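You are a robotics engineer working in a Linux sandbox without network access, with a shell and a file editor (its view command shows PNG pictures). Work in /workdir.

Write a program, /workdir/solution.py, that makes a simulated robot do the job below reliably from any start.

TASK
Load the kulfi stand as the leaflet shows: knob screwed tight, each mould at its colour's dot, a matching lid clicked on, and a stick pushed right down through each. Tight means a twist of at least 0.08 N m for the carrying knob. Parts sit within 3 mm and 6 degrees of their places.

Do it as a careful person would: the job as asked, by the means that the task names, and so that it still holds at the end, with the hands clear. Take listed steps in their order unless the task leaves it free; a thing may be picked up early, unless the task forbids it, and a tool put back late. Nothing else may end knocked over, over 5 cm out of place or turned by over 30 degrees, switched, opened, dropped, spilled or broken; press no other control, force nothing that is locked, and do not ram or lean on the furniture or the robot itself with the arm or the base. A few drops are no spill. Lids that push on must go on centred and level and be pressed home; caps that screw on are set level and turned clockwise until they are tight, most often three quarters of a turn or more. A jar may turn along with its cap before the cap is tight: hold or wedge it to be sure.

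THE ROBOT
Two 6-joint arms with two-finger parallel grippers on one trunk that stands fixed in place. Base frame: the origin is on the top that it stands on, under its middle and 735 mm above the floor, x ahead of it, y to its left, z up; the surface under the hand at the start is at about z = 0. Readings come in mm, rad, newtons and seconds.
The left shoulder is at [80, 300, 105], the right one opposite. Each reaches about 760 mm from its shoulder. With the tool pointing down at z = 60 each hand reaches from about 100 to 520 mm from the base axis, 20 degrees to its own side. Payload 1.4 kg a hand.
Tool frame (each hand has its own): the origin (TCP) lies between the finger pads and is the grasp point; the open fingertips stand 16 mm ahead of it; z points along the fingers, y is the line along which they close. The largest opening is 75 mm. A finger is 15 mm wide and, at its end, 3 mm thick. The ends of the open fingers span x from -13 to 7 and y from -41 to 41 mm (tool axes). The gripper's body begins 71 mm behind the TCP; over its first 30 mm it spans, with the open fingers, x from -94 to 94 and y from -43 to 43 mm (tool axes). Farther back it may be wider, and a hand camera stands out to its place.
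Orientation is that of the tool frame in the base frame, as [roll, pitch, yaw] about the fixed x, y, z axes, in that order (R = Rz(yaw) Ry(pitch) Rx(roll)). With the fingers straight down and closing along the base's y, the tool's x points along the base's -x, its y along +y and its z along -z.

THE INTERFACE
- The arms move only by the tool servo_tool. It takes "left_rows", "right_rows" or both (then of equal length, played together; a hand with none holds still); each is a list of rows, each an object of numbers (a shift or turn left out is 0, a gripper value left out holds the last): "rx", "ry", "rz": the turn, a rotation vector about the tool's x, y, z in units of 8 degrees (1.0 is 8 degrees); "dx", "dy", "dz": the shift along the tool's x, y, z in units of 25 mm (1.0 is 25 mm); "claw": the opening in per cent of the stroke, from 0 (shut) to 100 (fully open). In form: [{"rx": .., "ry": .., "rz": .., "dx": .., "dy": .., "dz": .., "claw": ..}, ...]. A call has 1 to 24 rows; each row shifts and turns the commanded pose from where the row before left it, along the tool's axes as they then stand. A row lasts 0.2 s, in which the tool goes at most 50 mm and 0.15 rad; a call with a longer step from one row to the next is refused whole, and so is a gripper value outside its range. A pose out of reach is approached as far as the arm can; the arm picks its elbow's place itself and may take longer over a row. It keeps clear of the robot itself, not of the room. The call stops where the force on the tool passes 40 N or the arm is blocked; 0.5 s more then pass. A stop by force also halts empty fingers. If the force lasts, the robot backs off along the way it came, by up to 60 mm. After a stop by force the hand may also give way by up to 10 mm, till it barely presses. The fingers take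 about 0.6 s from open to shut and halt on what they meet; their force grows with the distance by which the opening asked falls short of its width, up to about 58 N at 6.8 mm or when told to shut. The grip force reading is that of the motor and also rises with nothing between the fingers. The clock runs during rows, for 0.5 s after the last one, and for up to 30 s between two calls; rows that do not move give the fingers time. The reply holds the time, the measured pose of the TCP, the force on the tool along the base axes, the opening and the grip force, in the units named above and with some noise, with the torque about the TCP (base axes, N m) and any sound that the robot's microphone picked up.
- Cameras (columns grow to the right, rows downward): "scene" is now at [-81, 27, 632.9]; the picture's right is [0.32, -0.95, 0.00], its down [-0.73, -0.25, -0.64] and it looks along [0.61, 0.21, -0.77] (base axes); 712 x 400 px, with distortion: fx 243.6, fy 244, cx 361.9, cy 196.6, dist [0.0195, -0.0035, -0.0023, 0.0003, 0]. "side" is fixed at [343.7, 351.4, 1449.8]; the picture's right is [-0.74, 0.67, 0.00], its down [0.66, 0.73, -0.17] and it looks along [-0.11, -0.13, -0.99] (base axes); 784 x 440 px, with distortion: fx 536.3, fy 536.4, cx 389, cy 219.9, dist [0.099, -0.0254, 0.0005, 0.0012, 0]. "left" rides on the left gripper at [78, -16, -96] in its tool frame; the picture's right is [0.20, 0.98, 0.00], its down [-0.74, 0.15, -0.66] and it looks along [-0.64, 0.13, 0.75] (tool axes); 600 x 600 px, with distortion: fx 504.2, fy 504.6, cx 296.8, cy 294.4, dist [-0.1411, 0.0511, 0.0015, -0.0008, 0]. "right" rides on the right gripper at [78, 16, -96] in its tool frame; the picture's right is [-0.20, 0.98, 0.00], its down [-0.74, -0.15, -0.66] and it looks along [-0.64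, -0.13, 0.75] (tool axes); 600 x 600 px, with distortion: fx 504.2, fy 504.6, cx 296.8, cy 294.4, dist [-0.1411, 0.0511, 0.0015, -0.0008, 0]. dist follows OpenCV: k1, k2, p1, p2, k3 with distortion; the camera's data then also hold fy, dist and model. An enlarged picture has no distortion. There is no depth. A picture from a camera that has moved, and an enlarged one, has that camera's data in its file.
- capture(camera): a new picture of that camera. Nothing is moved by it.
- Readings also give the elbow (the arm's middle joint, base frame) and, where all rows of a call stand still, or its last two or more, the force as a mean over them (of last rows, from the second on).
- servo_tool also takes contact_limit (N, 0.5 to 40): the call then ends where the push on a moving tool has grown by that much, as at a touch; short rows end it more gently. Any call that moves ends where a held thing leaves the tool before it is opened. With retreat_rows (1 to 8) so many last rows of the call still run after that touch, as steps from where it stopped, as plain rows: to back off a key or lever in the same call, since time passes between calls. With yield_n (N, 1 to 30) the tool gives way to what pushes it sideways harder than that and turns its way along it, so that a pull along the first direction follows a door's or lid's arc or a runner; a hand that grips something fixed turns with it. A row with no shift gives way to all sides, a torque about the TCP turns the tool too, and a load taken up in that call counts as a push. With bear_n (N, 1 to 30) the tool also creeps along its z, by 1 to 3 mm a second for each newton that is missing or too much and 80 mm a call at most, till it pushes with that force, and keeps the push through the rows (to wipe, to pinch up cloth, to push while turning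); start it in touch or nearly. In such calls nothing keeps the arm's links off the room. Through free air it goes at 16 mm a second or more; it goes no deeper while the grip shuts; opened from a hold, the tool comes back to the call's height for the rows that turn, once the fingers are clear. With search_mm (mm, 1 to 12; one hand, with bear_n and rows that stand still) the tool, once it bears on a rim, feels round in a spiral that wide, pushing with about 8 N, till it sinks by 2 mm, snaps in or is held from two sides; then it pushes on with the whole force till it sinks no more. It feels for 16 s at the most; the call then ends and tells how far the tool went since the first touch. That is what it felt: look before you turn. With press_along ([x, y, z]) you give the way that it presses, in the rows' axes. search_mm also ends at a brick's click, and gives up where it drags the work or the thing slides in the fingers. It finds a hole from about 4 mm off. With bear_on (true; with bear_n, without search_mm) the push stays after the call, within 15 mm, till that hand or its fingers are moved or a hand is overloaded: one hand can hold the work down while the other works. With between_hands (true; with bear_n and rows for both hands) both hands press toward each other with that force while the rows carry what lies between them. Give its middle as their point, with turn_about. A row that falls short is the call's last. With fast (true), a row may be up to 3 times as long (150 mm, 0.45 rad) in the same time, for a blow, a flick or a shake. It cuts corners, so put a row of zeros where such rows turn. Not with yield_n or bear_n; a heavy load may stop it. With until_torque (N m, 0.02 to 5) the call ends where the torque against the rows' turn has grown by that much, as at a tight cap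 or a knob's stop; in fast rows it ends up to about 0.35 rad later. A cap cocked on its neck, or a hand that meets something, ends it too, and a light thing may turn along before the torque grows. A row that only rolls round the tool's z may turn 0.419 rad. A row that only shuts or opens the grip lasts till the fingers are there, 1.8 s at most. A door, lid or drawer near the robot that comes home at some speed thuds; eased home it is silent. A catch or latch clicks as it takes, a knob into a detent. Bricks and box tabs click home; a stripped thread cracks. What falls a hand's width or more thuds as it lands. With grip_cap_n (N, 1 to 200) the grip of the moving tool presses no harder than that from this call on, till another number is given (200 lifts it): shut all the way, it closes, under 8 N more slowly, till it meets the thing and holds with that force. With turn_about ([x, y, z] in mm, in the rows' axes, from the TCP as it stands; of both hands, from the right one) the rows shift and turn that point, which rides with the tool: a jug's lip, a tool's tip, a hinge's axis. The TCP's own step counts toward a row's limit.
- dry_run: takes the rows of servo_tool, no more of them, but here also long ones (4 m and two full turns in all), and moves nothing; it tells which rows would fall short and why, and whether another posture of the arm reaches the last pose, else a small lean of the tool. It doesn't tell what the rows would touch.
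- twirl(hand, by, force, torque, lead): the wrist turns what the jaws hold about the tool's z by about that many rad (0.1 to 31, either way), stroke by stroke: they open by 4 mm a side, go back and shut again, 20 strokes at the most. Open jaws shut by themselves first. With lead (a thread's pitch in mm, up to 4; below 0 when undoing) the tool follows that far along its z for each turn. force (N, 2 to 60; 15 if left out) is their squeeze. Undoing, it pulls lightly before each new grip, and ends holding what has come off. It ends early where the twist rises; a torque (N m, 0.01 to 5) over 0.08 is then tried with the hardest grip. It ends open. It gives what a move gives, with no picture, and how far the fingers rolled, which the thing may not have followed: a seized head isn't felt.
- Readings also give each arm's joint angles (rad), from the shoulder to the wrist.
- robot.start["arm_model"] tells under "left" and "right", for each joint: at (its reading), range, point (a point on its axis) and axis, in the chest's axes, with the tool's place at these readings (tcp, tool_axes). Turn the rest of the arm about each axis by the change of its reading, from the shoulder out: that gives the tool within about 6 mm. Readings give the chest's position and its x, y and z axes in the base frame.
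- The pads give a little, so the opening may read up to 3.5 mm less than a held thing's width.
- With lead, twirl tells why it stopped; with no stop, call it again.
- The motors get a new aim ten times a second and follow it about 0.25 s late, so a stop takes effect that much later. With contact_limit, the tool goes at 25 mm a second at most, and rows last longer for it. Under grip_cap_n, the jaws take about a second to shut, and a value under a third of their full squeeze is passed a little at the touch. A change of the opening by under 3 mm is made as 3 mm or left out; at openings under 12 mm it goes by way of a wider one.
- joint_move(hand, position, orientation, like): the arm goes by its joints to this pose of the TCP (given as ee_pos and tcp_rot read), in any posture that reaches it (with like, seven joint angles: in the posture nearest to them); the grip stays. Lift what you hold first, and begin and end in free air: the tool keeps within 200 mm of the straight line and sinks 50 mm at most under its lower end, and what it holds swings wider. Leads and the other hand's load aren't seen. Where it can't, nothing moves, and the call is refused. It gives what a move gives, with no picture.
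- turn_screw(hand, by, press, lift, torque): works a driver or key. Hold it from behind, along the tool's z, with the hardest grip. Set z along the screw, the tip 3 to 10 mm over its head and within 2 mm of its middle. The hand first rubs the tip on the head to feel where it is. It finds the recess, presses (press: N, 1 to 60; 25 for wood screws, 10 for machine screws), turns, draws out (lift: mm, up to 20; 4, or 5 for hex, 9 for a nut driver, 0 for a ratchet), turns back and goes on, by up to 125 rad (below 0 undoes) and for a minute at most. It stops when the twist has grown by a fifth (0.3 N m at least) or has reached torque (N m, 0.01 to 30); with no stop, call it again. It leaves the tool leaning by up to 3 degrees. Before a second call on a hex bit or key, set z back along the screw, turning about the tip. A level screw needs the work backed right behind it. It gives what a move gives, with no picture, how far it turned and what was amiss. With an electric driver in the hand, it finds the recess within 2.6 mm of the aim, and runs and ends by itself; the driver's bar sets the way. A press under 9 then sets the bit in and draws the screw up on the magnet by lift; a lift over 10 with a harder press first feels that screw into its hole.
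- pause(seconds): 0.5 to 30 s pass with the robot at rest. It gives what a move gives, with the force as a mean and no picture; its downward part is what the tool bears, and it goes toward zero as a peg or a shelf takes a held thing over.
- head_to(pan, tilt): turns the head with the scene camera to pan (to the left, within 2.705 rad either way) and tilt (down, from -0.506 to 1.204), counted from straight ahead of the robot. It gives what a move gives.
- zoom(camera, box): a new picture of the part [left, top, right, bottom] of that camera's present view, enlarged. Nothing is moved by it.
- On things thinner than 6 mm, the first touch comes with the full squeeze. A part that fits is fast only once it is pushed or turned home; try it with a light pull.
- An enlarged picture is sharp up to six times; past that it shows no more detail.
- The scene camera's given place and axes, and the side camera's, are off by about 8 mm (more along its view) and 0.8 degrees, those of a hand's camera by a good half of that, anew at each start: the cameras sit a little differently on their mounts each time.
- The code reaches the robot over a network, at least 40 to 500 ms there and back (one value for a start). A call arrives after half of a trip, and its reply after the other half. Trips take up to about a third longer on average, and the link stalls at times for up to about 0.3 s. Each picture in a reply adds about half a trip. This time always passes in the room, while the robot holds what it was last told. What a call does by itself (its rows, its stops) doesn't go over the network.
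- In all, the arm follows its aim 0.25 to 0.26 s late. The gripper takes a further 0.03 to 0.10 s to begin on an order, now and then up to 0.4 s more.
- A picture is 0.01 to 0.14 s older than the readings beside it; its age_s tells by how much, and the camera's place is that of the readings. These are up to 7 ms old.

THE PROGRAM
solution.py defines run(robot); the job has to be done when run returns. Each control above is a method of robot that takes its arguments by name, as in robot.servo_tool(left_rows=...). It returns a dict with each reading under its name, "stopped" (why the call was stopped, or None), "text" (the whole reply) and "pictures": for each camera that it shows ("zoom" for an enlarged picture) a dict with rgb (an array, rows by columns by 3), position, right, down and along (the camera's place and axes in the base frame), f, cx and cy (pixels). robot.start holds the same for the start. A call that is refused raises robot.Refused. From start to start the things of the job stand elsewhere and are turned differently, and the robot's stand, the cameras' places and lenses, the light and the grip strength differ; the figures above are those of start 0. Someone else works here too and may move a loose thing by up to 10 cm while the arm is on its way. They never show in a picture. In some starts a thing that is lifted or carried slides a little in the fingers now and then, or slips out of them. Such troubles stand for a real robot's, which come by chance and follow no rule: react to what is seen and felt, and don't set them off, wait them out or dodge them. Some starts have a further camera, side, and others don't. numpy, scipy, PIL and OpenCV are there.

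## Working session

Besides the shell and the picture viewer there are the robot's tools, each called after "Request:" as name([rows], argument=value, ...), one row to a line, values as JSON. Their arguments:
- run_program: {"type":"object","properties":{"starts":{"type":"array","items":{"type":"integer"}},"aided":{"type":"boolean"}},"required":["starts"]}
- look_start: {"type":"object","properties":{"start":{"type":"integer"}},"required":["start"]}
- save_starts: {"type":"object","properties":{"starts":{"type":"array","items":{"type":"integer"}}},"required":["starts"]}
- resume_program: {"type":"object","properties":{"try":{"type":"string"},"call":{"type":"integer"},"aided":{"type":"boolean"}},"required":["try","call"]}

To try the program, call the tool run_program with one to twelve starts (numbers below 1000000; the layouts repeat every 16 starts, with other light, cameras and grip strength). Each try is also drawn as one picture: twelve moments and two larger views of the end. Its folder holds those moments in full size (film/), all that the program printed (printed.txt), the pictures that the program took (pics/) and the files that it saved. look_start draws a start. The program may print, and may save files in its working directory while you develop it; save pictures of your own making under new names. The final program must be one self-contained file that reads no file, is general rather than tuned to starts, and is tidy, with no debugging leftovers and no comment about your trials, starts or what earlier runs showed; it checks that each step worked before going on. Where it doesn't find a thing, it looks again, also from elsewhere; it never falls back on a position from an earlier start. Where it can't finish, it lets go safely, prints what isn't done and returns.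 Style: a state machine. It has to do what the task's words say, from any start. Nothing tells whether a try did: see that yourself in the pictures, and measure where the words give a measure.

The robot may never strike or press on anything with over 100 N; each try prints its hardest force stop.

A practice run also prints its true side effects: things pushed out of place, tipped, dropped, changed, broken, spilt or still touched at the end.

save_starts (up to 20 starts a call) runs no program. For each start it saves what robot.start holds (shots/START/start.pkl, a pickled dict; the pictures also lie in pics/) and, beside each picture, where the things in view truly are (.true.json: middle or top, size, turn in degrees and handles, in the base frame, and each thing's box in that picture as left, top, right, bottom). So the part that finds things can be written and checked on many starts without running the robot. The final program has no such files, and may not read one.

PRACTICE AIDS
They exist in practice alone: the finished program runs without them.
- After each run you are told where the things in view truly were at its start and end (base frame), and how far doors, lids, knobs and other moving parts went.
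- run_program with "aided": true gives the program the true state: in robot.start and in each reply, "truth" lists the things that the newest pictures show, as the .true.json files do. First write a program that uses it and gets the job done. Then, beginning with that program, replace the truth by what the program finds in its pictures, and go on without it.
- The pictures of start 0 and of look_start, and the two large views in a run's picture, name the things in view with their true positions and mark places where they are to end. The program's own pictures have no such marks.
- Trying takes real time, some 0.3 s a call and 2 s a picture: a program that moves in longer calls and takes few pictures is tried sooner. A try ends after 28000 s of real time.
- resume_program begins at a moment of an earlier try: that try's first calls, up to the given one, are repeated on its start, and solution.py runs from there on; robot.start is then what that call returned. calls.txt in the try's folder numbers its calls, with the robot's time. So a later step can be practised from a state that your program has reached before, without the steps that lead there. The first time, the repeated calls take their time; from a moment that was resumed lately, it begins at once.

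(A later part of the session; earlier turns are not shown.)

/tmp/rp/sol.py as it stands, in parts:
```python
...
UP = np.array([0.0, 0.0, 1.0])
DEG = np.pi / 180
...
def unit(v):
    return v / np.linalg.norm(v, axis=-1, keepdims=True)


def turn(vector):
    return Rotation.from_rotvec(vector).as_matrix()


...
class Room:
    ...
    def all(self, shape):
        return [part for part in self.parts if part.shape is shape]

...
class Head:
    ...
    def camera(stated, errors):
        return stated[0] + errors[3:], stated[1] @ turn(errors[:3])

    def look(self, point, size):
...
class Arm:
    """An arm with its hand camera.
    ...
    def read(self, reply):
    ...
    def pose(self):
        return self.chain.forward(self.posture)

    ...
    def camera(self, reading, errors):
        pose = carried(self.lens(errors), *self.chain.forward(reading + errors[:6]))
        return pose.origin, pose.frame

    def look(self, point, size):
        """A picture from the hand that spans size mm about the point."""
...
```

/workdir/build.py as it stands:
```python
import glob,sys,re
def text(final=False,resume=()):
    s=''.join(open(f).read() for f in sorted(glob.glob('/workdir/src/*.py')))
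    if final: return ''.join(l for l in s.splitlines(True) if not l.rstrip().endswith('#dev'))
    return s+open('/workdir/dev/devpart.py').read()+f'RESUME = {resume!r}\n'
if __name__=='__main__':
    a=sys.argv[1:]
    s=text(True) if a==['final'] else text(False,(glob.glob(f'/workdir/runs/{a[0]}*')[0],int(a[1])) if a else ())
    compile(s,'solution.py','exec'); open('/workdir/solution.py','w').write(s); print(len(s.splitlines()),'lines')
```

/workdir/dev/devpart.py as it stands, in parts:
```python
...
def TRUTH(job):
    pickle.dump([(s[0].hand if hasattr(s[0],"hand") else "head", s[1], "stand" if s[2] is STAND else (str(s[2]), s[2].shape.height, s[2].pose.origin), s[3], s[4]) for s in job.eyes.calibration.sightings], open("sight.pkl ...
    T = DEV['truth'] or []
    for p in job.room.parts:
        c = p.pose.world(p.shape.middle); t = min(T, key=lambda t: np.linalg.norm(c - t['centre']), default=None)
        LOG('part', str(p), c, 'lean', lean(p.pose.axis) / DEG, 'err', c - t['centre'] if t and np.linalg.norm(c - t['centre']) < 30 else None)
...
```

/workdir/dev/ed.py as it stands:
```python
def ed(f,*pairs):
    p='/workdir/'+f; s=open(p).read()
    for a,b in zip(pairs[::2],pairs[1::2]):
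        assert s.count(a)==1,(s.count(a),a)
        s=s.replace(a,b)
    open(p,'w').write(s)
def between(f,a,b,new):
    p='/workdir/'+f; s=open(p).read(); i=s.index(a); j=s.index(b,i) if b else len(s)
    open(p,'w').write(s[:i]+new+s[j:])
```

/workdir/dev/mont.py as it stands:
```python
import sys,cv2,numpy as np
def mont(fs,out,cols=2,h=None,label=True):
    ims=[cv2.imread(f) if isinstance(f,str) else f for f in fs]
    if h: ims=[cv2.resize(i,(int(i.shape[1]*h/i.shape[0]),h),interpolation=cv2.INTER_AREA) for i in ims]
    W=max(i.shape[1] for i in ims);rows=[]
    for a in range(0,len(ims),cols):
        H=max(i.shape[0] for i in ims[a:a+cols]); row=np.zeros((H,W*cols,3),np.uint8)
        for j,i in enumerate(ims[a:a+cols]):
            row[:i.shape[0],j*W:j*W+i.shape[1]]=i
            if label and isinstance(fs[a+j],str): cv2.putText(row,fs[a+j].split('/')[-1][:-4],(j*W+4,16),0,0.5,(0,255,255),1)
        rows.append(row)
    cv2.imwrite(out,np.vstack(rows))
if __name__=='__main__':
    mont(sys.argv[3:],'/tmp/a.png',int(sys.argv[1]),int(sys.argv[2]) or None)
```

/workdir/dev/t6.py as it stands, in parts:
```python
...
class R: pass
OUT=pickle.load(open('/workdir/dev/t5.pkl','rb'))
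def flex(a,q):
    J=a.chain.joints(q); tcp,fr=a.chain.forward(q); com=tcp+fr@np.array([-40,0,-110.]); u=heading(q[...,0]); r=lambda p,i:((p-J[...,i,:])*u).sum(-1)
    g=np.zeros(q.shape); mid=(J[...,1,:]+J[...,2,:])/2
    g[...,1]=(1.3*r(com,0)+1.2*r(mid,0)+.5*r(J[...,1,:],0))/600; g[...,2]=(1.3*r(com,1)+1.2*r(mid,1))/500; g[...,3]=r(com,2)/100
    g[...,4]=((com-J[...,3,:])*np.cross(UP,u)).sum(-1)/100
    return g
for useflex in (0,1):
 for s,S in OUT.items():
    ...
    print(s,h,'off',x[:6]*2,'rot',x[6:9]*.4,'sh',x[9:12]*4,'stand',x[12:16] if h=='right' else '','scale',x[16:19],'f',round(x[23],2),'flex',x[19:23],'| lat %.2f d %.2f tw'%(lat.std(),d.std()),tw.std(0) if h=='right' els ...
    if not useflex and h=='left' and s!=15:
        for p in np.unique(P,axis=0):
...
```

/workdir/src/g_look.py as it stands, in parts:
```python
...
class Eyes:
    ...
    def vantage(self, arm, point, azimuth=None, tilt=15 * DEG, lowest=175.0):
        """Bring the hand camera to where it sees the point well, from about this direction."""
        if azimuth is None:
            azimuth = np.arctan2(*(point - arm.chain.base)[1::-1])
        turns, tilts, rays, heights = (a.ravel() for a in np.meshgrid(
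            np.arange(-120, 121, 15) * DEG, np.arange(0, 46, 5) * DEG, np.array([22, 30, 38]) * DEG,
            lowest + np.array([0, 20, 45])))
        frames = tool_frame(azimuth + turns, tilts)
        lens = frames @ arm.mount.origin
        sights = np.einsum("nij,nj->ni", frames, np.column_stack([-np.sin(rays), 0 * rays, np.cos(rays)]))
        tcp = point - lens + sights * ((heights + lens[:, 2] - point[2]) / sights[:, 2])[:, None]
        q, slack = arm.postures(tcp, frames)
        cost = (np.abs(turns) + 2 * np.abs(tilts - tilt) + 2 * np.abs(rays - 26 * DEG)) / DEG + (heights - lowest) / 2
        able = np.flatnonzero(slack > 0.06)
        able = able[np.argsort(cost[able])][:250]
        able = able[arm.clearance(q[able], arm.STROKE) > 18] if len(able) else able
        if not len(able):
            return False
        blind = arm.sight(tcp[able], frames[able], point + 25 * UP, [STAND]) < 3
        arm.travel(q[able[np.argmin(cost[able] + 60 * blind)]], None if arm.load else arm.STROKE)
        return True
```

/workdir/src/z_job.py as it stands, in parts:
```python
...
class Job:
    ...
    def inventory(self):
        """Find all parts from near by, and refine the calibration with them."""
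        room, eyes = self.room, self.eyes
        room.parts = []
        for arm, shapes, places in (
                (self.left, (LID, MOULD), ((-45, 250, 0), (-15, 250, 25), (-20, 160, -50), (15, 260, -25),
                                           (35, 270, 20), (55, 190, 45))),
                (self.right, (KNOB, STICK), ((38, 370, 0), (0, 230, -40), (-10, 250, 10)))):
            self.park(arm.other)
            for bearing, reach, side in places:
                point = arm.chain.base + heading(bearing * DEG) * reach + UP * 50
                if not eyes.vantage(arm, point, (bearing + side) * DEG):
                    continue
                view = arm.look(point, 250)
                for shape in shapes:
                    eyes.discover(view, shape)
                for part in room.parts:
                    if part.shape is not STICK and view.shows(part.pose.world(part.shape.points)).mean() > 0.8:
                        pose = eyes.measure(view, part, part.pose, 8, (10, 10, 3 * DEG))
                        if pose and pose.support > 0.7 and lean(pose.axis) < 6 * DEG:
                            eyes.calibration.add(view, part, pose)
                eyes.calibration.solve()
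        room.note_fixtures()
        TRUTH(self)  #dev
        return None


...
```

```bash
cd /workdir; python3 - <<'E'
s=open('dev/t6.py').read()
s=s[:s.index("    if not useflex and h=='left'")].replace("for useflex in (0,1)","for useflex in (0,)")
s+="""    if h=='left' and s!=15:
        eye,fr=a.camera(q,x[:12]*Arm.SPREAD); W=np.einsum('nij,nj->ni',fr,lat)
        for v in dict.fromkeys(map(tuple,q)):
            m=(q==v).all(1); print('    ',np.array(v)/DEG,m.sum(),'mean',W[m].mean(0),'cam',lat[m].mean(0)[:2],'sd',W[m].std(0))
"""
open('dev/t7.py','w').write(s)
E
python3 dev/t7.py; python3 - <<'E'
import pickle
D=pickle.load(open('/workdir/runs/005_start7/data.pkl','rb'))
for e in [e for e in D['log'] if e['hand']=='left'][::2]: print(e['read']['left_ee_pos'],e['read']['left_ft_force'],e['read']['left_wrist_torque'],e['read']['stopped'],e['pic'].get('age_s'))
E
```

```text
2 left off [-2.05 -1.97  0.95 -0.48  4.11 -1.95] rot [ 0.34 -0.13 -0.03] sh [ 0.86 -0.08  7.54] stand  scale [-0.17 -0.04  0.  ] f -0.46 flex [0. 0. 0. 0.] | lat 0.87 d 1.76 tw 
     [13.16 -9.63 15.05 -5.1   0.04 16.87] 3 mean [ 0.21 -0.18  0.07] cam [-0.27  0.09] sd [0.25 0.19 0.24]
     [ 24.63  -6.24  12.62  -6.16   0.23 -24.33] 4 mean [-0.36 -0.95 -0.21] cam [-0.91 -0.46] sd [0.33 0.41 0.63]
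     [ 36.93 -24.99  22.34  -9.52  -8.68 -36.08] 2 mean [-0.87  0.06 -1.22] cam [ 0.15 -1.49] sd [0.13 0.08 0.06]
     [ 21.4  -27.16  24.08 -11.27   4.03  17.83] 3 mean [-2.04  0.38 -1.28] cam [ 1.78 -1.64] sd [0.55 0.31 0.19]
     [27.57 -5.77 12.34 -6.76  0.67 12.8 ] 1 mean [ 0.39 -0.41  0.09] cam [-0.55  0.06] sd [0. 0. 0.]
     [30.39 -6.38 12.61 -5.94 -0.06 49.49] 1 mean [-1.5  -1.19 -0.71] cam [ 1.44 -1.4 ] sd [0. 0. 0.]
     [-17.17  -9.08  19.2  -10.09  -0.21  16.76] 2 mean [0.76 0.75 0.47] cam [0.66 0.92] sd [0.64 0.   0.18]
     [-19.76  -8.77  19.25 -10.38  -0.06  -9.71] 1 mean [2.17 0.53 0.86] cam [1.35 1.87] sd [0. 0. 0.]
     [ -9.05 -38.3   33.57 -14.06  -6.82 -20.3 ] 3 mean [ 0.25 -0.32  0.39] cam [-0.2   0.52] sd [0.22 0.2  0.3 ]
     [-21.59 -10.2   20.57 -11.24  -0.55 -38.33] 2 mean [ 1.96 -0.21  0.9 ] cam [1.47 1.56] sd [0.97 0.06 0.13]
     [-15.37  -9.42  19.83  -9.99   0.34  44.46] 3 mean [ 0.75 -0.36  0.19] cam [-0.73  0.42] sd [0.29 0.07 0.29]
     [-22.51 -24.07  37.81 -22.74   3.73  23.24] 2 mean [-0.22  0.54 -0.07] cam [ 0.57 -0.14] sd [0.02 0.54 0.04]
2 right off [-0.1  -0.69  0.75 -1.05  0.83  0.24] rot [-0.26 -0.06 -0.06] sh [-1.24 -0.37  0.53] stand [ 285.26 -189.49   62.99   30.6 ] scale [-0.27 -0.   -2.51] f -0.01 flex [0. 0. 0. 0.] | lat 0.35 d 0.94 tw [0.12 0.14 0.13]
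7 left off [-1.48  2.33  0.5   0.54  1.07  4.16] rot [-0.93 -0.34 -0.42] sh [-2.68 -0.98 -9.85] stand  scale [1.04 0.04 0.  ] f -0.61 flex [0. 0. 0. 0.] | lat 2.57 d 2.50 tw 
     [14.99 -6.27 12.62 -6.47  0.07 14.7 ] 4 mean [ 1.   -1.75 -0.07] cam [-1.96 -0.38] sd [0.25 0.88 0.69]
     [ 25.62  -1.29   8.18  -6.37   0.07 -25.15] 2 mean [ 1.05 -1.83  1.34] cam [-2.04  1.25] sd [0.46 1.01 0.95]
     [ 37.66 -19.73  19.39 -11.14  -9.1  -36.55] 6 mean [ 0.78 -2.97  0.42] cam [-3.1   0.13] sd [0.43 0.73 0.81]
     [ 22.75 -22.62  20.97 -12.98   4.02  16.51] 3 mean [-1.1  -3.01 -3.8 ] cam [-0.73 -4.91] sd [0.19 0.13 0.86]
     [28.44 -1.54  8.16 -7.36  0.43 11.91] 2 mean [ 1.61 -2.34 -0.24] cam [-2.67 -0.84] sd [0.32 0.14 0.05]
     [ 23.96  -2.3    8.71  -6.1   -0.18 -53.09] 1 mean [ 0.69  2.72 -1.01] cam [ 2.84 -0.58] sd [0. 0. 0.]
     [-13.52  -5.92  16.78 -10.32  -0.11  12.65] 3 mean [0.79 5.11 0.6 ] cam [4.81 1.78] sd [0.87 0.2  0.37]
     [-15.45  -6.08  16.95 -10.94  -0.09 -13.94] 2 mean [ 3.03  6.24 -0.28] cam [6.81 0.8 ] sd [0.01 0.13 0.51]
     [ -3.38 -34.85  32.27 -15.28  -8.53 -25.89] 4 mean [ 0.6   2.53 -0.55] cam [ 2.63 -0.35] sd [0.47 1.36 0.68]
     [-17.56  -7.18  18.08 -11.56  -0.5  -42.51] 3 mean [5.7  6.71 0.2 ] cam [ 8.77 -0.39] sd [0.7  0.59 1.44]
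     [-11.07  -6.84  17.23 -10.36   0.15  40.75] 4 mean [0.54 0.82 0.33] cam [0.23 0.93] sd [0.39 0.97 0.59]
     [-16.93 -20.95  36.12 -24.19   2.7   17.07] 2 mean [-0.25  4.3   0.91] cam [4.22 1.26] sd [1.11 0.35 1.25]
7 right off [ 0.44 -0.04 -0.06  0.26 -1.65  1.4 ] rot [-0.36 -0.16 -0.19] sh [-0.64 -0.69 -1.47] stand [ 283.13 -192.48   63.58   30.56] scale [ 1.58  0.   -0.9 ] f -1.07 flex [0. 0. 0. 0.] | lat 0.47 d 1.25 tw [0.2  0.16 0.16]
15 left off [ 0.01  0.11  0.25 -0.06  0.69  3.05] rot [-0.1   0.93  0.15] sh [ 1.17  4.53 -2.2 ] stand  scale [ 0.68 -0.    0.  ] f -1.38 flex [0. 0. 0. 0.] | lat 0.33 d 1.78 tw 
15 right off [ 0.45 -0.49  0.7  -1.01 -0.88 -0.33] rot [-0.19 -0.24 -0.23] sh [-2.77  1.01  3.07] stand [ 285.98 -189.82   62.78   30.79] scale [-0.01  0.   -3.14] f -0.65 flex [0. 0. 0. 0.] | lat 0.29 d 0.73 tw [0.13 0.14 0.11]
[255.7, 341.0, 159.5] [-1.7, -1.3, -1.3] [0.01, -0.06, -0.01] None 0.028
[252.3, 413.0, 159.0] [-2.0, -0.7, 0.3] [-0.06, -0.11, 0.08] None 0.035
[210.1, 415.6, 170.0] [2.4, 0.6, 2.2] [-0.04, 0.09, 0.03] None 0.02
[228.3, 369.4, 171.6] [0.5, 1.2, 0.4] [-0.04, 0.04, -0.06] None 0.02
[260.5, 398.3, 158.9] [-6.2, -2.4, -6.1] [0.03, -0.18, -0.06] None 0.038
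[276.1, 391.4, 160.0] [1.3, 0.1, 1.7] [0.02, 0.01, -0.05] None 0.026
[257.8, 426.4, 160.5] [4.9, 1.1, 4.0] [0.0, 0.1, 0.09] None 0.033
[252.4, 244.0, 140.3] [6.3, 1.4, 4.2] [0.02, 0.12, -0.11] None 0.05
[257.3, 257.3, 139.5] [-5.2, -0.4, -3.1] [-0.01, 0.04, 0.09] None 0.021
[206.8, 285.7, 150.2] [0.3, 0.5, 0.1] [-0.02, -0.05, -0.02] None 0.042
[268.0, 265.2, 138.6] [-1.4, -0.2, -0.6] [-0.05, -0.05, 0.1] None 0.037
[258.1, 232.3, 141.3] [0.9, 0.1, 0.7] [-0.01, -0.04, -0.07] None 0.026
[225.5, 244.8, 100.7] [5.2, -2.1, 3.6] [0.12, 0.14, 0.11] None 0.027
```

```bash
cd /workdir; cat > dev/t8.py <<'E'
exec(open('/workdir/dev/t6.py').read().split('for useflex')[0])
M={'none':[], 'gain':['g'],'base':['b'],'gain+flex':['g','f'],'g+quad':['g','q'],'all':['g','f','b','q']}
for s,S in OUT.items():
  st=pickle.load(open(f'/workdir/runs/005_start{s}/data.pkl','rb'))['start']; rb=R(); rb.start=st
  for h in ('left','right'):
   for name,use in M.items():
    a=Arm(rb,h,None); L=[x for x in S if x[0]==h]; q=np.array([x[1] for x in L]); seen=np.array([x[4] for x in L]); AX=np.array([x[5] for x in L]); kind=np.array([x[2] for x in L])
    P=np.array([x[3] if x[3] is not None else [0,0,0] for x in L],float); G=flex(a,q); isS=kind=='stand'; dq=q-q.mean(0)
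    def res(x,raw=False):
        e=x[:12]*Arm.SPREAD; qq=q+G*np.r_[0,x[19:23],0]*DEG*('f' in use)+dq*x[24:30]/100*('g' in use)+dq**2*x[35:41]/100*('q' in use)
        eye,fr=a.camera(qq,e); W=P.copy(); W[isS]=x[12:15]
        if 'b' in use: B=turn(np.r_[x[30:32],0]*DEG); eye=(eye-a.chain.base)@B.T+a.chain.base+x[32:35]; fr=B@fr
        sc=np.where(isS|(kind=='mould'),1+x[16]/100,np.where(kind=='lid',1+x[17]/100,1+x[18]/100))
        off=np.einsum('ni,nij->nj',W-eye,fr)-seen*sc[:,None]*[1,1,1+x[23]/100]; u=unit(seen); d=(off*u).sum(1); lat=off-d[:,None]*u
        tw=Rotation.from_matrix(fr[isS]@AX[isS]@turn(UP*x[15]*DEG).T).as_rotvec()/DEG if isS.any() else np.zeros((0,3))
        if raw: return lat,d,tw
        return np.r_[x[:12],lat.ravel()/0.3,d/1.5,tw.ravel()/0.1,x[16:19]/[.5,.1,3],x[23]/2,x[19:23]/1.5,x[24:30]/3,x[30:32]/.5,x[32:35]/3,x[35:41]/3,(x[12:16]-[287,-190,62,30])/100]
    x=least_squares(res,np.r_[np.zeros(12),287,-190,62,30,np.zeros(25)],loss='soft_l1').x; lat,d,tw=res(x,True)
    print(s,h,name,'| lat %.2f d %.2f'%(lat.std(),d.std()),tw.std(0) if h=='right' else '',*(('off',x[:6]*2,'gain',x[24:30],'quad',x[35:41],'f',round(x[23],1),x[12:16] if h=='right' else '') if name in('g+quad',) else ()))
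E
python3 dev/t8.py
```

```text
2 left none | lat 0.87 d 1.81 
2 left gain | lat 0.80 d 1.87 
2 left base | lat 0.38 d 1.67 
2 left gain+flex | lat 0.62 d 1.35 
2 left g+quad | lat 0.68 d 2.02  off [-2.16 -1.03  1.83 -1.64  4.05 -1.6 ] gain [-0.43 -5.47 -3.93 -0.26  1.83  1.13] quad [ 1.41 -8.8   5.69  2.28  1.21 -2.02] f -1.2 
2 left all | lat 0.28 d 1.65 
2 right none | lat 0.36 d 0.98 [0.11 0.14 0.13]
2 right gain | lat 0.32 d 0.94 [0.08 0.12 0.12]
2 right base | lat 0.33 d 0.93 [0.08 0.15 0.11]
2 right gain+flex | lat 0.23 d 1.07 [0.06 0.09 0.12]
2 right g+quad | lat 0.23 d 0.80 [0.05 0.05 0.11] off [-0.07 -0.82  1.47 -1.64  0.77  0.07] gain [-0.75 -0.45 -0.39  0.46  0.45 -0.1 ] quad [-0.46 -3.19  0.63  0.34  2.24  0.16] f -1.3 [ 284.82 -189.81   63.26   30.52]
2 right all | lat 0.17 d 0.82 [0.04 0.04 0.08]
7 left none | lat 2.58 d 2.63 
7 left gain | lat 0.77 d 1.71 
7 left base | lat 0.44 d 1.52 
7 left gain+flex | lat 0.75 d 1.63 
7 left g+quad | lat 0.68 d 1.76  off [ 0.11  1.98 -0.62  1.18 -0.48  2.6 ] gain [-4.39 -6.59 -2.9  -5.98  1.47 -1.62] quad [ 1.69 -1.68 -4.36 -1.26  0.57 -2.33] f -0.3 
7 left all | lat 0.28 d 1.43 
7 right none | lat 0.50 d 1.28 [0.19 0.15 0.16]
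7 right gain | lat 0.43 d 1.40 [0.12 0.12 0.17]
7 right base | lat 0.39 d 1.23 [0.09 0.15 0.1 ]
7 right gain+flex | lat 0.40 d 1.13 [0.08 0.11 0.17]
7 right g+quad | lat 0.33 d 1.23 [0.08 0.07 0.16] off [ 0.44 -0.15  1.71 -1.46 -1.77  1.32] gain [-0.97 -0.16  0.77  1.88  2.61 -0.13] quad [ 0.48 -3.17 -0.8  -0.15  3.27  0.1 ] f -2.9 [ 283.61 -192.37   63.5    30.56]
7 right all | lat 0.22 d 1.15 [0.03 0.04 0.09]
15 left none | lat 0.33 d 1.78 
15 left gain | lat 0.27 d 1.81 
15 left base | lat 0.28 d 1.74 
15 left gain+flex | lat 0.26 d 1.73 
15 left g+quad | lat 0.24 d 1.79  off [ 0.15  0.25 -0.36  0.47  0.57  2.8 ] gain [-0.14  0.09  0.75  0.1   0.34  0.3 ] quad [ 0.52  0.29 -0.85 -1.29  3.06 -0.62] f -1.1 
15 left all | lat 0.23 d 1.66 
15 right none | lat 0.30 d 0.74 [0.12 0.14 0.11]
15 right gain | lat 0.22 d 0.67 [0.08 0.09 0.11]
15 right base | lat 0.29 d 0.69 [0.1  0.15 0.1 ]
15 right gain+flex | lat 0.18 d 0.64 [0.06 0.08 0.11]
15 right g+quad | lat 0.16 d 0.54 [0.05 0.05 0.1 ] off [ 0.47 -0.66  1.3  -1.43 -0.92 -0.53] gain [-0.86  0.3   0.35  0.77 -0.08 -0.15] quad [-0.17 -2.76  0.79  0.5   1.56  0.15] f -1.4 [ 285.24 -190.14   63.06   30.66]
15 right all | lat 0.15 d 0.51 [0.05 0.04 0.08]
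```

```bash
cd /workdir; sed -e "s/^M=.*/M={'base':['b'],'bf':['b','f']}/" -e "s#x\[32:35\]/3,#x[32:35]/[50,50,2],#" -e "s/if name in('g+quad',)/if 1/" -e "s/'gain',x\[24:30\],'quad',x\[35:41\]/'base',x[30:35],'sh',x[9:12]*4,'flex',x[19:23]/" dev/t8.py > dev/t9.py; python3 dev/t9.py | grep left; python3 - <<'E'
import pickle,json,glob
for s in (2,7,15):
    T=pickle.load(open(f'/workdir/runs/005_start{s}/data.pkl','rb'))['start']['truth']
    print([(t['centre'],t['yaw']) for t in T if 'rose' in t['name']])
E
python3 dev/mont.py 3 400 runs/005_start7/film/*00*.png runs/005_start7/film/*11*.png 2>&1 | tail -1; ls runs/005_start7/film; tail -5 runs/005_start7/printed.txt | cut -c1-200
```

```text
2 left base | lat 0.38 d 1.68  off [-0.63  0.26  1.39 -1.15  4.03 -2.93] base [ 0.28 -0.82  1.78 -6.03 -1.64] sh [2.14 1.53 0.23] flex [0. 0. 0. 0.] f -0.6 
2 left bf | lat 0.34 d 1.47  off [-0.86 -0.54  0.46 -1.78  4.22 -2.69] base [ 0.17 -0.74  1.74 -6.13 -0.03] sh [0.38 1.78 0.35] flex [0.84 1.77 0.36 1.41] f -1.3 
7 left base | lat 0.44 d 1.53  off [ 0.39  0.87  0.62  2.16 -0.48  1.8 ] base [ 0.03 -1.11 14.57  0.55 -6.66] sh [-0.28 -1.49 -9.88] flex [ 0.  0.  0. -0.] f 0.0 
7 left bf | lat 0.37 d 1.39  off [ 0.31  0.74  0.35  1.19 -0.39  1.9 ] base [-0.03 -1.38 14.18  0.42  0.87] sh [-0.57 -1.87 -6.1 ] flex [0.58 1.17 1.09 0.38] f 0.0 
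15 left base | lat 0.28 d 1.75  off [ 0.14  0.35 -0.33  0.45  0.55  2.86] base [ 0.2  -0.27  0.6   0.36 -3.07] sh [ 1.62  4.18 -2.98] flex [-0.  0.  0. -0.] f -1.1 
15 left bf | lat 0.26 d 1.71  off [ 0.12  0.26 -0.25  0.11  0.57  2.83] base [ 0.18 -0.34  0.48  0.33  0.15] sh [ 1.64  3.64 -1.06] flex [0.17 0.27 0.48 0.02] f -1.1 
[([337.0, 442.0, 57.0], -90.0), ([263.0, 362.0, 57.0], -90.0)]
[([355.0, 454.0, 57.0], -90.0), ([280.0, 374.0, 57.0], -90.0)]
[([351.0, 458.0, 57.0], -88.0), ([279.0, 375.0, 57.0], -88.0)]
00_0s.png
01_12s.png
02_18s.png
03_29s.png
04_36s.png
05_48s.png
06_53s.png
07_65s.png
08_74s.png
09_86s.png
10_94s.png
11_105s.png
go t 88.8 [268.0, 265.2, 138.6] [3.14, 0.012, 2.094] [-1.4, -0.2, -0.6] 74.9 [0.302, -0.126, 0.0, 1.888, 1.368, 1.564, -0.745] None
go t 94.3 [258.1, 232.3, 141.3] [3.138, 0.002, -2.623] [0.9, 0.1, 0.7] 74.9 [0.194, -0.117, 0.0, 1.871, 1.389, 1.574, 0.712] None
go t 96.7 [225.5, 244.8, 100.7] [-3.138, 0.166, -3.131] [5.2, -2.1, 3.6] 74.9 [0.291, -0.367, 0.0, 2.203, 1.147, 1.618, 0.298] None
go t 98.8 [199.5, 249.3, 159.1] [-3.138, 0.174, 3.135] [-0.3, 0.5, -3.7] 74.9 [0.318, -0.45, 0.0, 2.018, 1.407, 1.62, 0.305] None
go t 103.7 [148.2, 478.2, 161.9] [3.14, 0.181, -2.093] [0.3, -2.3, -2.1] 74.9 [-1.107, -0.264, 0.0, 1.89, 1.335, 1.562, -0.056] None
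```

```bash
cd /workdir; python3 - <<'E'
import sys; sys.path.insert(0,'/workdir/dev')
from ed import *
ed('src/g_look.py','np.array([22, 30, 38]) * DEG','np.array([21, 27, 34]) * DEG','np.abs(rays - 26 * DEG)','np.abs(rays - 21 * DEG)',
'np.column_stack([-np.sin(rays), 0 * rays, np.cos(rays)])','np.column_stack([-np.sin(rays), aside, np.cos(rays)])',
'        lens = frames @ arm.mount.origin\n','        lens, aside = frames @ arm.mount.origin, np.full(len(rays), -arm.mount.origin[1] / 200)\n')
ed('src/z_job.py','''((-45, 250, 0), (-15, 250, 25), (-20, 160, -50), (15, 260, -25),
                                           (35, 270, 20), (55, 190, 45))''','''((-40, 210, 0), (-15, 270, 25), (-10, 160, -50), (15, 260, -25),
                                           (35, 290, 20), (55, 190, 45), (10, 220, 60))''','''(38, 370, 0), (0, 230, -40), (-10, 250, 10)''','''(38, 370, -30),(38, 370, 20), (0, 230, -40), (-10, 250, 10)''','arm.look(point, 250)','arm.look(point, 400)')
ed('dev/devpart.py','s[2].pose.origin), s[3], s[4])','s[2].pose.origin.copy()), s[3], s[4])')
E
python3 build.py
```

```text
1237 lines
```

Request:
run_program(starts=[7,12,1], aided=true)

```text
start 7: the program ran to its end; ended at 104 s after 55 calls; force stops 0; side effects: none; picture: runs/009_start7/film.png
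truly, at the start (base frame, mm): pista kulfi mould middle [280.0, 454.0, 57.0], turned -90.0 degrees; bamboo stick middle [208.0, -335.0, 70.0], turned -90.0 degrees; mango kulfi mould middle [205.0, 375.0, 57.0], turned -90.0 degrees; bamboo stick middle [278.0, -335.0, 70.0], turned -90.0 degrees; rose kulfi mould middle [355.0, 454.0, 57.0], turned -90.0 degrees; bamboo stick middle [348.0, -335.0, 70.0], turned -90.0 degrees; pista kulfi mould middle [355.0, 374.0, 57.0], turned -90.0 degrees; bamboo stick middle [228.0, -385.0, 70.0], turned -90.0 degrees; mango kulfi mould middle [205.0, 455.0, 57.0], turned -90.0 degrees; bamboo stick middle [298.0, -385.0, 70.0], turned -90.0 degrees; rose kulfi mould middle [280.0, 374.0, 57.0], turned -90.0 degrees; carrying knob middle [373.0, -70.0, 29.0], turned -90.0 degrees; mould lid middle [279.0, 199.0, 21.0], turned -90.0 degrees; mould lid middle [358.0, 284.0, 21.0], turned -90.0 degrees; mould lid middle [200.0, 285.0, 21.0], turned -90.0 degrees; mould lid middle [358.0, 199.0, 21.0], turned -90.0 degrees
truly, at the end (base frame, mm): pista kulfi mould middle [280.0, 454.0, 57.0], turned -90.0 degrees; bamboo stick middle [208.0, -335.0, 70.0], turned -90.0 degrees; mango kulfi mould middle [205.0, 375.0, 57.0], turned -90.0 degrees; bamboo stick middle [278.0, -335.0, 70.0], turned -90.0 degrees; rose kulfi mould middle [355.0, 454.0, 57.0], turned -90.0 degrees; bamboo stick middle [348.0, -335.0, 70.0], turned -90.0 degrees; pista kulfi mould middle [355.0, 374.0, 57.0], turned -90.0 degrees; bamboo stick middle [228.0, -385.0, 70.0], turned -90.0 degrees; mango kulfi mould middle [205.0, 455.0, 57.0], turned -90.0 degrees; bamboo stick middle [298.0, -385.0, 70.0], turned -90.0 degrees; rose kulfi mould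 middle [280.0, 374.0, 57.0], turned -90.0 degrees; bamboo stick middle [368.0, -385.0, 70.0], turned -90.0 degrees; carrying knob middle [373.0, -70.0, 29.0], turned -90.0 degrees; mould lid middle [279.0, 199.0, 21.0], turned -90.0 degrees; mould lid middle [358.0, 284.0, 21.0], turned -90.0 degrees; mould lid middle [200.0, 285.0, 21.0], turned -90.0 degrees

start 12: the program ran to its end; ended at 113 s after 55 calls; force stops 0; side effects: none; picture: runs/009_start12/film.png
truly, at the start (base frame, mm): pista kulfi mould middle [288.0, 455.0, 57.0], turned -90.0 degrees; bamboo stick middle [208.0, -335.0, 70.0], turned -90.0 degrees; mango kulfi mould middle [213.0, 375.0, 57.0], turned -90.0 degrees; bamboo stick middle [278.0, -335.0, 70.0], turned -90.0 degrees; rose kulfi mould middle [363.0, 455.0, 57.0], turned -90.0 degrees; bamboo stick middle [348.0, -335.0, 70.0], turned -90.0 degrees; pista kulfi mould middle [363.0, 375.0, 57.0], turned -90.0 degrees; bamboo stick middle [228.0, -385.0, 70.0], turned -90.0 degrees; mango kulfi mould middle [213.0, 455.0, 57.0], turned -90.0 degrees; bamboo stick middle [298.0, -385.0, 70.0], turned -90.0 degrees; rose kulfi mould middle [288.0, 375.0, 57.0], turned -90.0 degrees; carrying knob middle [373.0, -70.0, 29.0], turned -90.0 degrees; mould lid middle [288.0, 200.0, 21.0], turned -90.0 degrees; mould lid middle [359.0, 295.0, 21.0], turned -87.0 degrees; mould lid middle [209.0, 285.0, 21.0], turned -90.0 degrees; mould lid middle [367.0, 200.0, 21.0], turned -90.0 degrees
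truly, at the end (base frame, mm): pista kulfi mould middle [288.0, 455.0, 57.0], turned -90.0 degrees; bamboo stick middle [208.0, -335.0, 70.0], turned -90.0 degrees; mango kulfi mould middle [213.0, 375.0, 57.0], turned -90.0 degrees; bamboo stick middle [278.0, -335.0, 70.0], turned -90.0 degrees; rose kulfi mould middle [363.0, 455.0, 57.0], turned -90.0 degrees; bamboo stick middle [348.0, -335.0, 70.0], turned -90.0 degrees; pista kulfi mould middle [363.0, 375.0, 57.0], turned -90.0 degrees; bamboo stick middle [228.0, -385.0, 70.0], turned -90.0 degrees; mango kulfi mould middle [213.0, 455.0, 57.0], turned -90.0 degrees; bamboo stick middle [298.0, -385.0, 70.0], turned -90.0 degrees; rose kulfi mould middle [288.0, 375.0, 57.0], turned -90.0 degrees; bamboo stick middle [368.0, -385.0, 70.0], turned -90.0 degrees; carrying knob middle [373.0, -70.0, 29.0], turned -90.0 degrees; mould lid middle [288.0, 200.0, 21.0], turned -90.0 degrees; mould lid middle [359.0, 295.0, 21.0], turned -87.0 degrees; mould lid middle [209.0, 285.0, 21.0], turned -90.0 degrees

start 1: the program ran to its end; ended at 97 s after 52 calls; force stops 0; side effects: none; picture: runs/009_start1/film.png
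truly, at the start (base frame, mm): pista kulfi mould middle [288.0, 505.0, 57.0], turned -90.0 degrees; bamboo stick middle [208.0, -285.0, 70.0], turned -90.0 degrees; mango kulfi mould middle [213.0, 425.0, 57.0], turned -90.0 degrees; bamboo stick middle [278.0, -285.0, 70.0], turned -90.0 degrees; rose kulfi mould middle [363.0, 505.0, 57.0], turned -90.0 degrees; bamboo stick middle [348.0, -285.0, 70.0], turned -90.0 degrees; pista kulfi mould middle [363.0, 425.0, 57.0], turned -90.0 degrees; bamboo stick middle [228.0, -335.0, 70.0], turned -90.0 degrees; mango kulfi mould middle [123.0, 486.0, 16.0], turned -80.0 degrees; bamboo stick middle [298.0, -335.0, 70.0], turned -90.0 degrees; rose kulfi mould middle [288.0, 425.0, 57.0], turned -90.0 degrees; bamboo stick middle [368.0, -335.0, 70.0], turned -90.0 degrees; carrying knob middle [373.0, -20.0, 29.0], turned -90.0 degrees; mould lid middle [296.0, 200.0, 20.0], turned 51.0 degrees; mould lid middle [367.0, 335.0, 21.0], turned -90.0 degrees; mould lid middle [194.0, 335.0, 21.0], turned 22.0 degrees
truly, at the end (base frame, mm): pista kulfi mould middle [288.0, 505.0, 57.0], turned -90.0 degrees; bamboo stick middle [208.0, -285.0, 70.0], turned -90.0 degrees; mango kulfi mould middle [213.0, 425.0, 57.0], turned -90.0 degrees; bamboo stick middle [278.0, -285.0, 70.0], turned -90.0 degrees; rose kulfi mould middle [363.0, 505.0, 57.0], turned -90.0 degrees; bamboo stick middle [348.0, -285.0, 70.0], turned -90.0 degrees; pista kulfi mould middle [363.0, 425.0, 57.0], turned -90.0 degrees; bamboo stick middle [228.0, -335.0, 70.0], turned -90.0 degrees; mango kulfi mould middle [123.0, 486.0, 16.0], turned -80.0 degrees; bamboo stick middle [298.0, -335.0, 70.0], turned -90.0 degrees; rose kulfi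 mould middle [288.0, 425.0, 57.0], turned -90.0 degrees; bamboo stick middle [368.0, -335.0, 70.0], turned -90.0 degrees; carrying knob middle [373.0, -20.0, 29.0], turned -90.0 degrees; mould lid middle [296.0, 200.0, 20.0], turned 51.0 degrees; mould lid middle [367.0, 335.0, 21.0], turned -90.0 degrees; mould lid middle [194.0, 335.0, 21.0], turned 22.0 degrees
```

```bash
cd /workdir; for s in 7 12 1; do grep -E "calib n" runs/009_start$s/log.txt | tail -1 | cut -c1-260; grep -E "part|END|Error|stand None|Trouble" runs/009_start$s/log.txt | grep -v stick| cut -c1-100; done
```

```text
55|104 calib n 33 rms 0.76 stand [ 276.77 -188.52   62.  ] [ 0.74  0.84  0.34  2.52 -0.1   2.65 -0.36  0.67  0.52 -0.78 -2.78 -0.49] [ 1.86 -0.71  0.98  0.03 -1.64  0.95 -0.35 -0.2  -0.22  0.45 -0.08 -0.96] [-0.43  0.18 -0.81 -5.36 -6.82 -2.41]
55|104 part green lid [268.92 202.46  15.52] lean 0.0 err [-10.08   3.46  -5.48]
55|104 part orange lid [346.15 289.32  14.84] lean 0.0 err [-11.85   5.32  -6.16]
55|104 part green lid [347.78 204.42  13.85] lean 0.0 err [-10.22   5.42  -7.15]
55|104 part pink lid [256.7  292.68  17.07] lean 0.0 err None
55|104 part green mould [350.2  374.19  56.5 ] lean 0.59 err [-4.8   0.19 -0.5 ]
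55|104 part pink mould [266.66 376.45  53.43] lean 0.0 err [-13.34   2.45  -3.57]
55|104 part green mould [337.84 377.56  53.73] lean 0.0 err [-17.16   3.56  -3.27]
55|104 part pink mould [339.59 457.1   52.54] lean 0.0 err [-15.41   3.1   -4.46]
55|104 part orange mould [190.29 456.91  54.53] lean 0.0 err [-14.71   1.91  -2.47]
55|104 part orange mould [191.56 376.35  54.76] lean 0.0 err [-13.44   1.35  -2.24]
55|104 part knob [366.72 -64.95  27.02] lean 0.0 err [-6.28  5.05 -1.98]
55|104 END real 98.13 cpu 28.67
55|112 calib n 31 rms 0.74 stand [ 265.68 -192.89   62.  ] [-1.13  0.5   1.09  1.67  0.88  0.95 -0.28  0.7   0.62 -7.19 -0.92  9.66] [ 0.   -0.93  2.09  2.49 -0.18  1.86 -0.47 -0.22 -0.26  0.38 -1.15  2.74] [-0.34  0.06 -0.07  0.35 -3.78 -7.09]
55|112 part green lid [276.5  198.81  16.06] lean 0.0 err [-11.5   -1.19  -4.94]
55|112 part green lid [355.   198.55  15.23] lean 0.0 err [-12.    -1.45  -5.77]
55|112 part orange lid [211.2  177.24  15.26] lean 0.62 err None
55|112 part pink lid [276.42 283.75  17.11] lean 0.0 err None
55|112 part orange lid [346.98 293.52  16.06] lean 0.0 err [-12.02  -1.48  -4.94]
55|112 part green mould [355.28 365.94  57.34] lean 0.66 err [-7.72 -9.06  0.34]
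55|112 part pink lid [197.69 284.24  18.17] lean 0.0 err [-11.31  -0.76  -2.83]
55|112 part orange mould [200.31 372.43  50.92] lean 1.9 err [-12.69  -2.57  -6.08]
55|112 part green mould [277.95 451.6   54.3 ] lean 0.0 err [-10.05  -3.4   -2.7 ]
55|112 part pink mould [277.54 371.96  53.71] lean 0.0 err [-10.46  -3.04  -3.29]
55|112 part pink mould [351.98 451.3   53.01] lean 0.0 err [-11.02  -3.7   -3.99]
55|112 part orange mould [203.5  451.92  55.86] lean 1.15 err [-9.5  -3.08 -1.14]
55|112 part knob [359.28 -72.02  27.99] lean 0.0 err [-13.72  -2.02  -1.01]
55|112 END real 99.57 cpu 24.94
52|97 calib n 31 rms 0.97 stand [ 274.49 -151.69   62.  ] [-3.05  0.74 -0.28 -3.36  0.68  0.69 -0.01 -0.01  0.03 -4.2  -2.21  6.69] [-2.14 -0.43  1.3   2.77 -1.38  1.11 -0.08 -0.22 -0.34 -1.02  3.08  0.33] [ -0.52   0.11   0.74   1.42  -3.06 -13.83]
52|97 part green lid [379.38 238.23  15.25] lean 0.0 err None
52|97 part pink lid [303.27 325.67  17.64] lean 0.0 err None
52|97 part orange lid [382.57 323.06  15.44] lean 0.0 err [ 15.57 -11.94  -5.56]
52|97 part green mould [382.1  411.8   52.48] lean 0.0 err [ 19.1  -13.2   -4.52]
52|97 part pink mould [385.8  492.79  52.24] lean 0.0 err [ 22.8  -12.21  -4.76]
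52|97 part pink mould [307.52 414.58  54.51] lean 0.0 err [ 19.52 -10.42  -2.49]
52|97 part green mould [311.38 496.42  53.15] lean 0.0 err [23.38 -8.58 -3.85]
52|97 part orange mould [233.94 417.96  54.88] lean 0.81 err [20.94 -7.04 -2.12]
52|97 part orange mould [364.13 574.86  42.44] lean 1.06 err None
52|97 part pink lid [208.74 330.09  18.02] lean 0.99 err [14.74 -4.91 -2.98]
52|97 part knob [372.88 -34.11  25.9 ] lean 0.0 err [ -0.12 -14.11  -3.1 ]
52|97 END real 89.73 cpu 25.31
```

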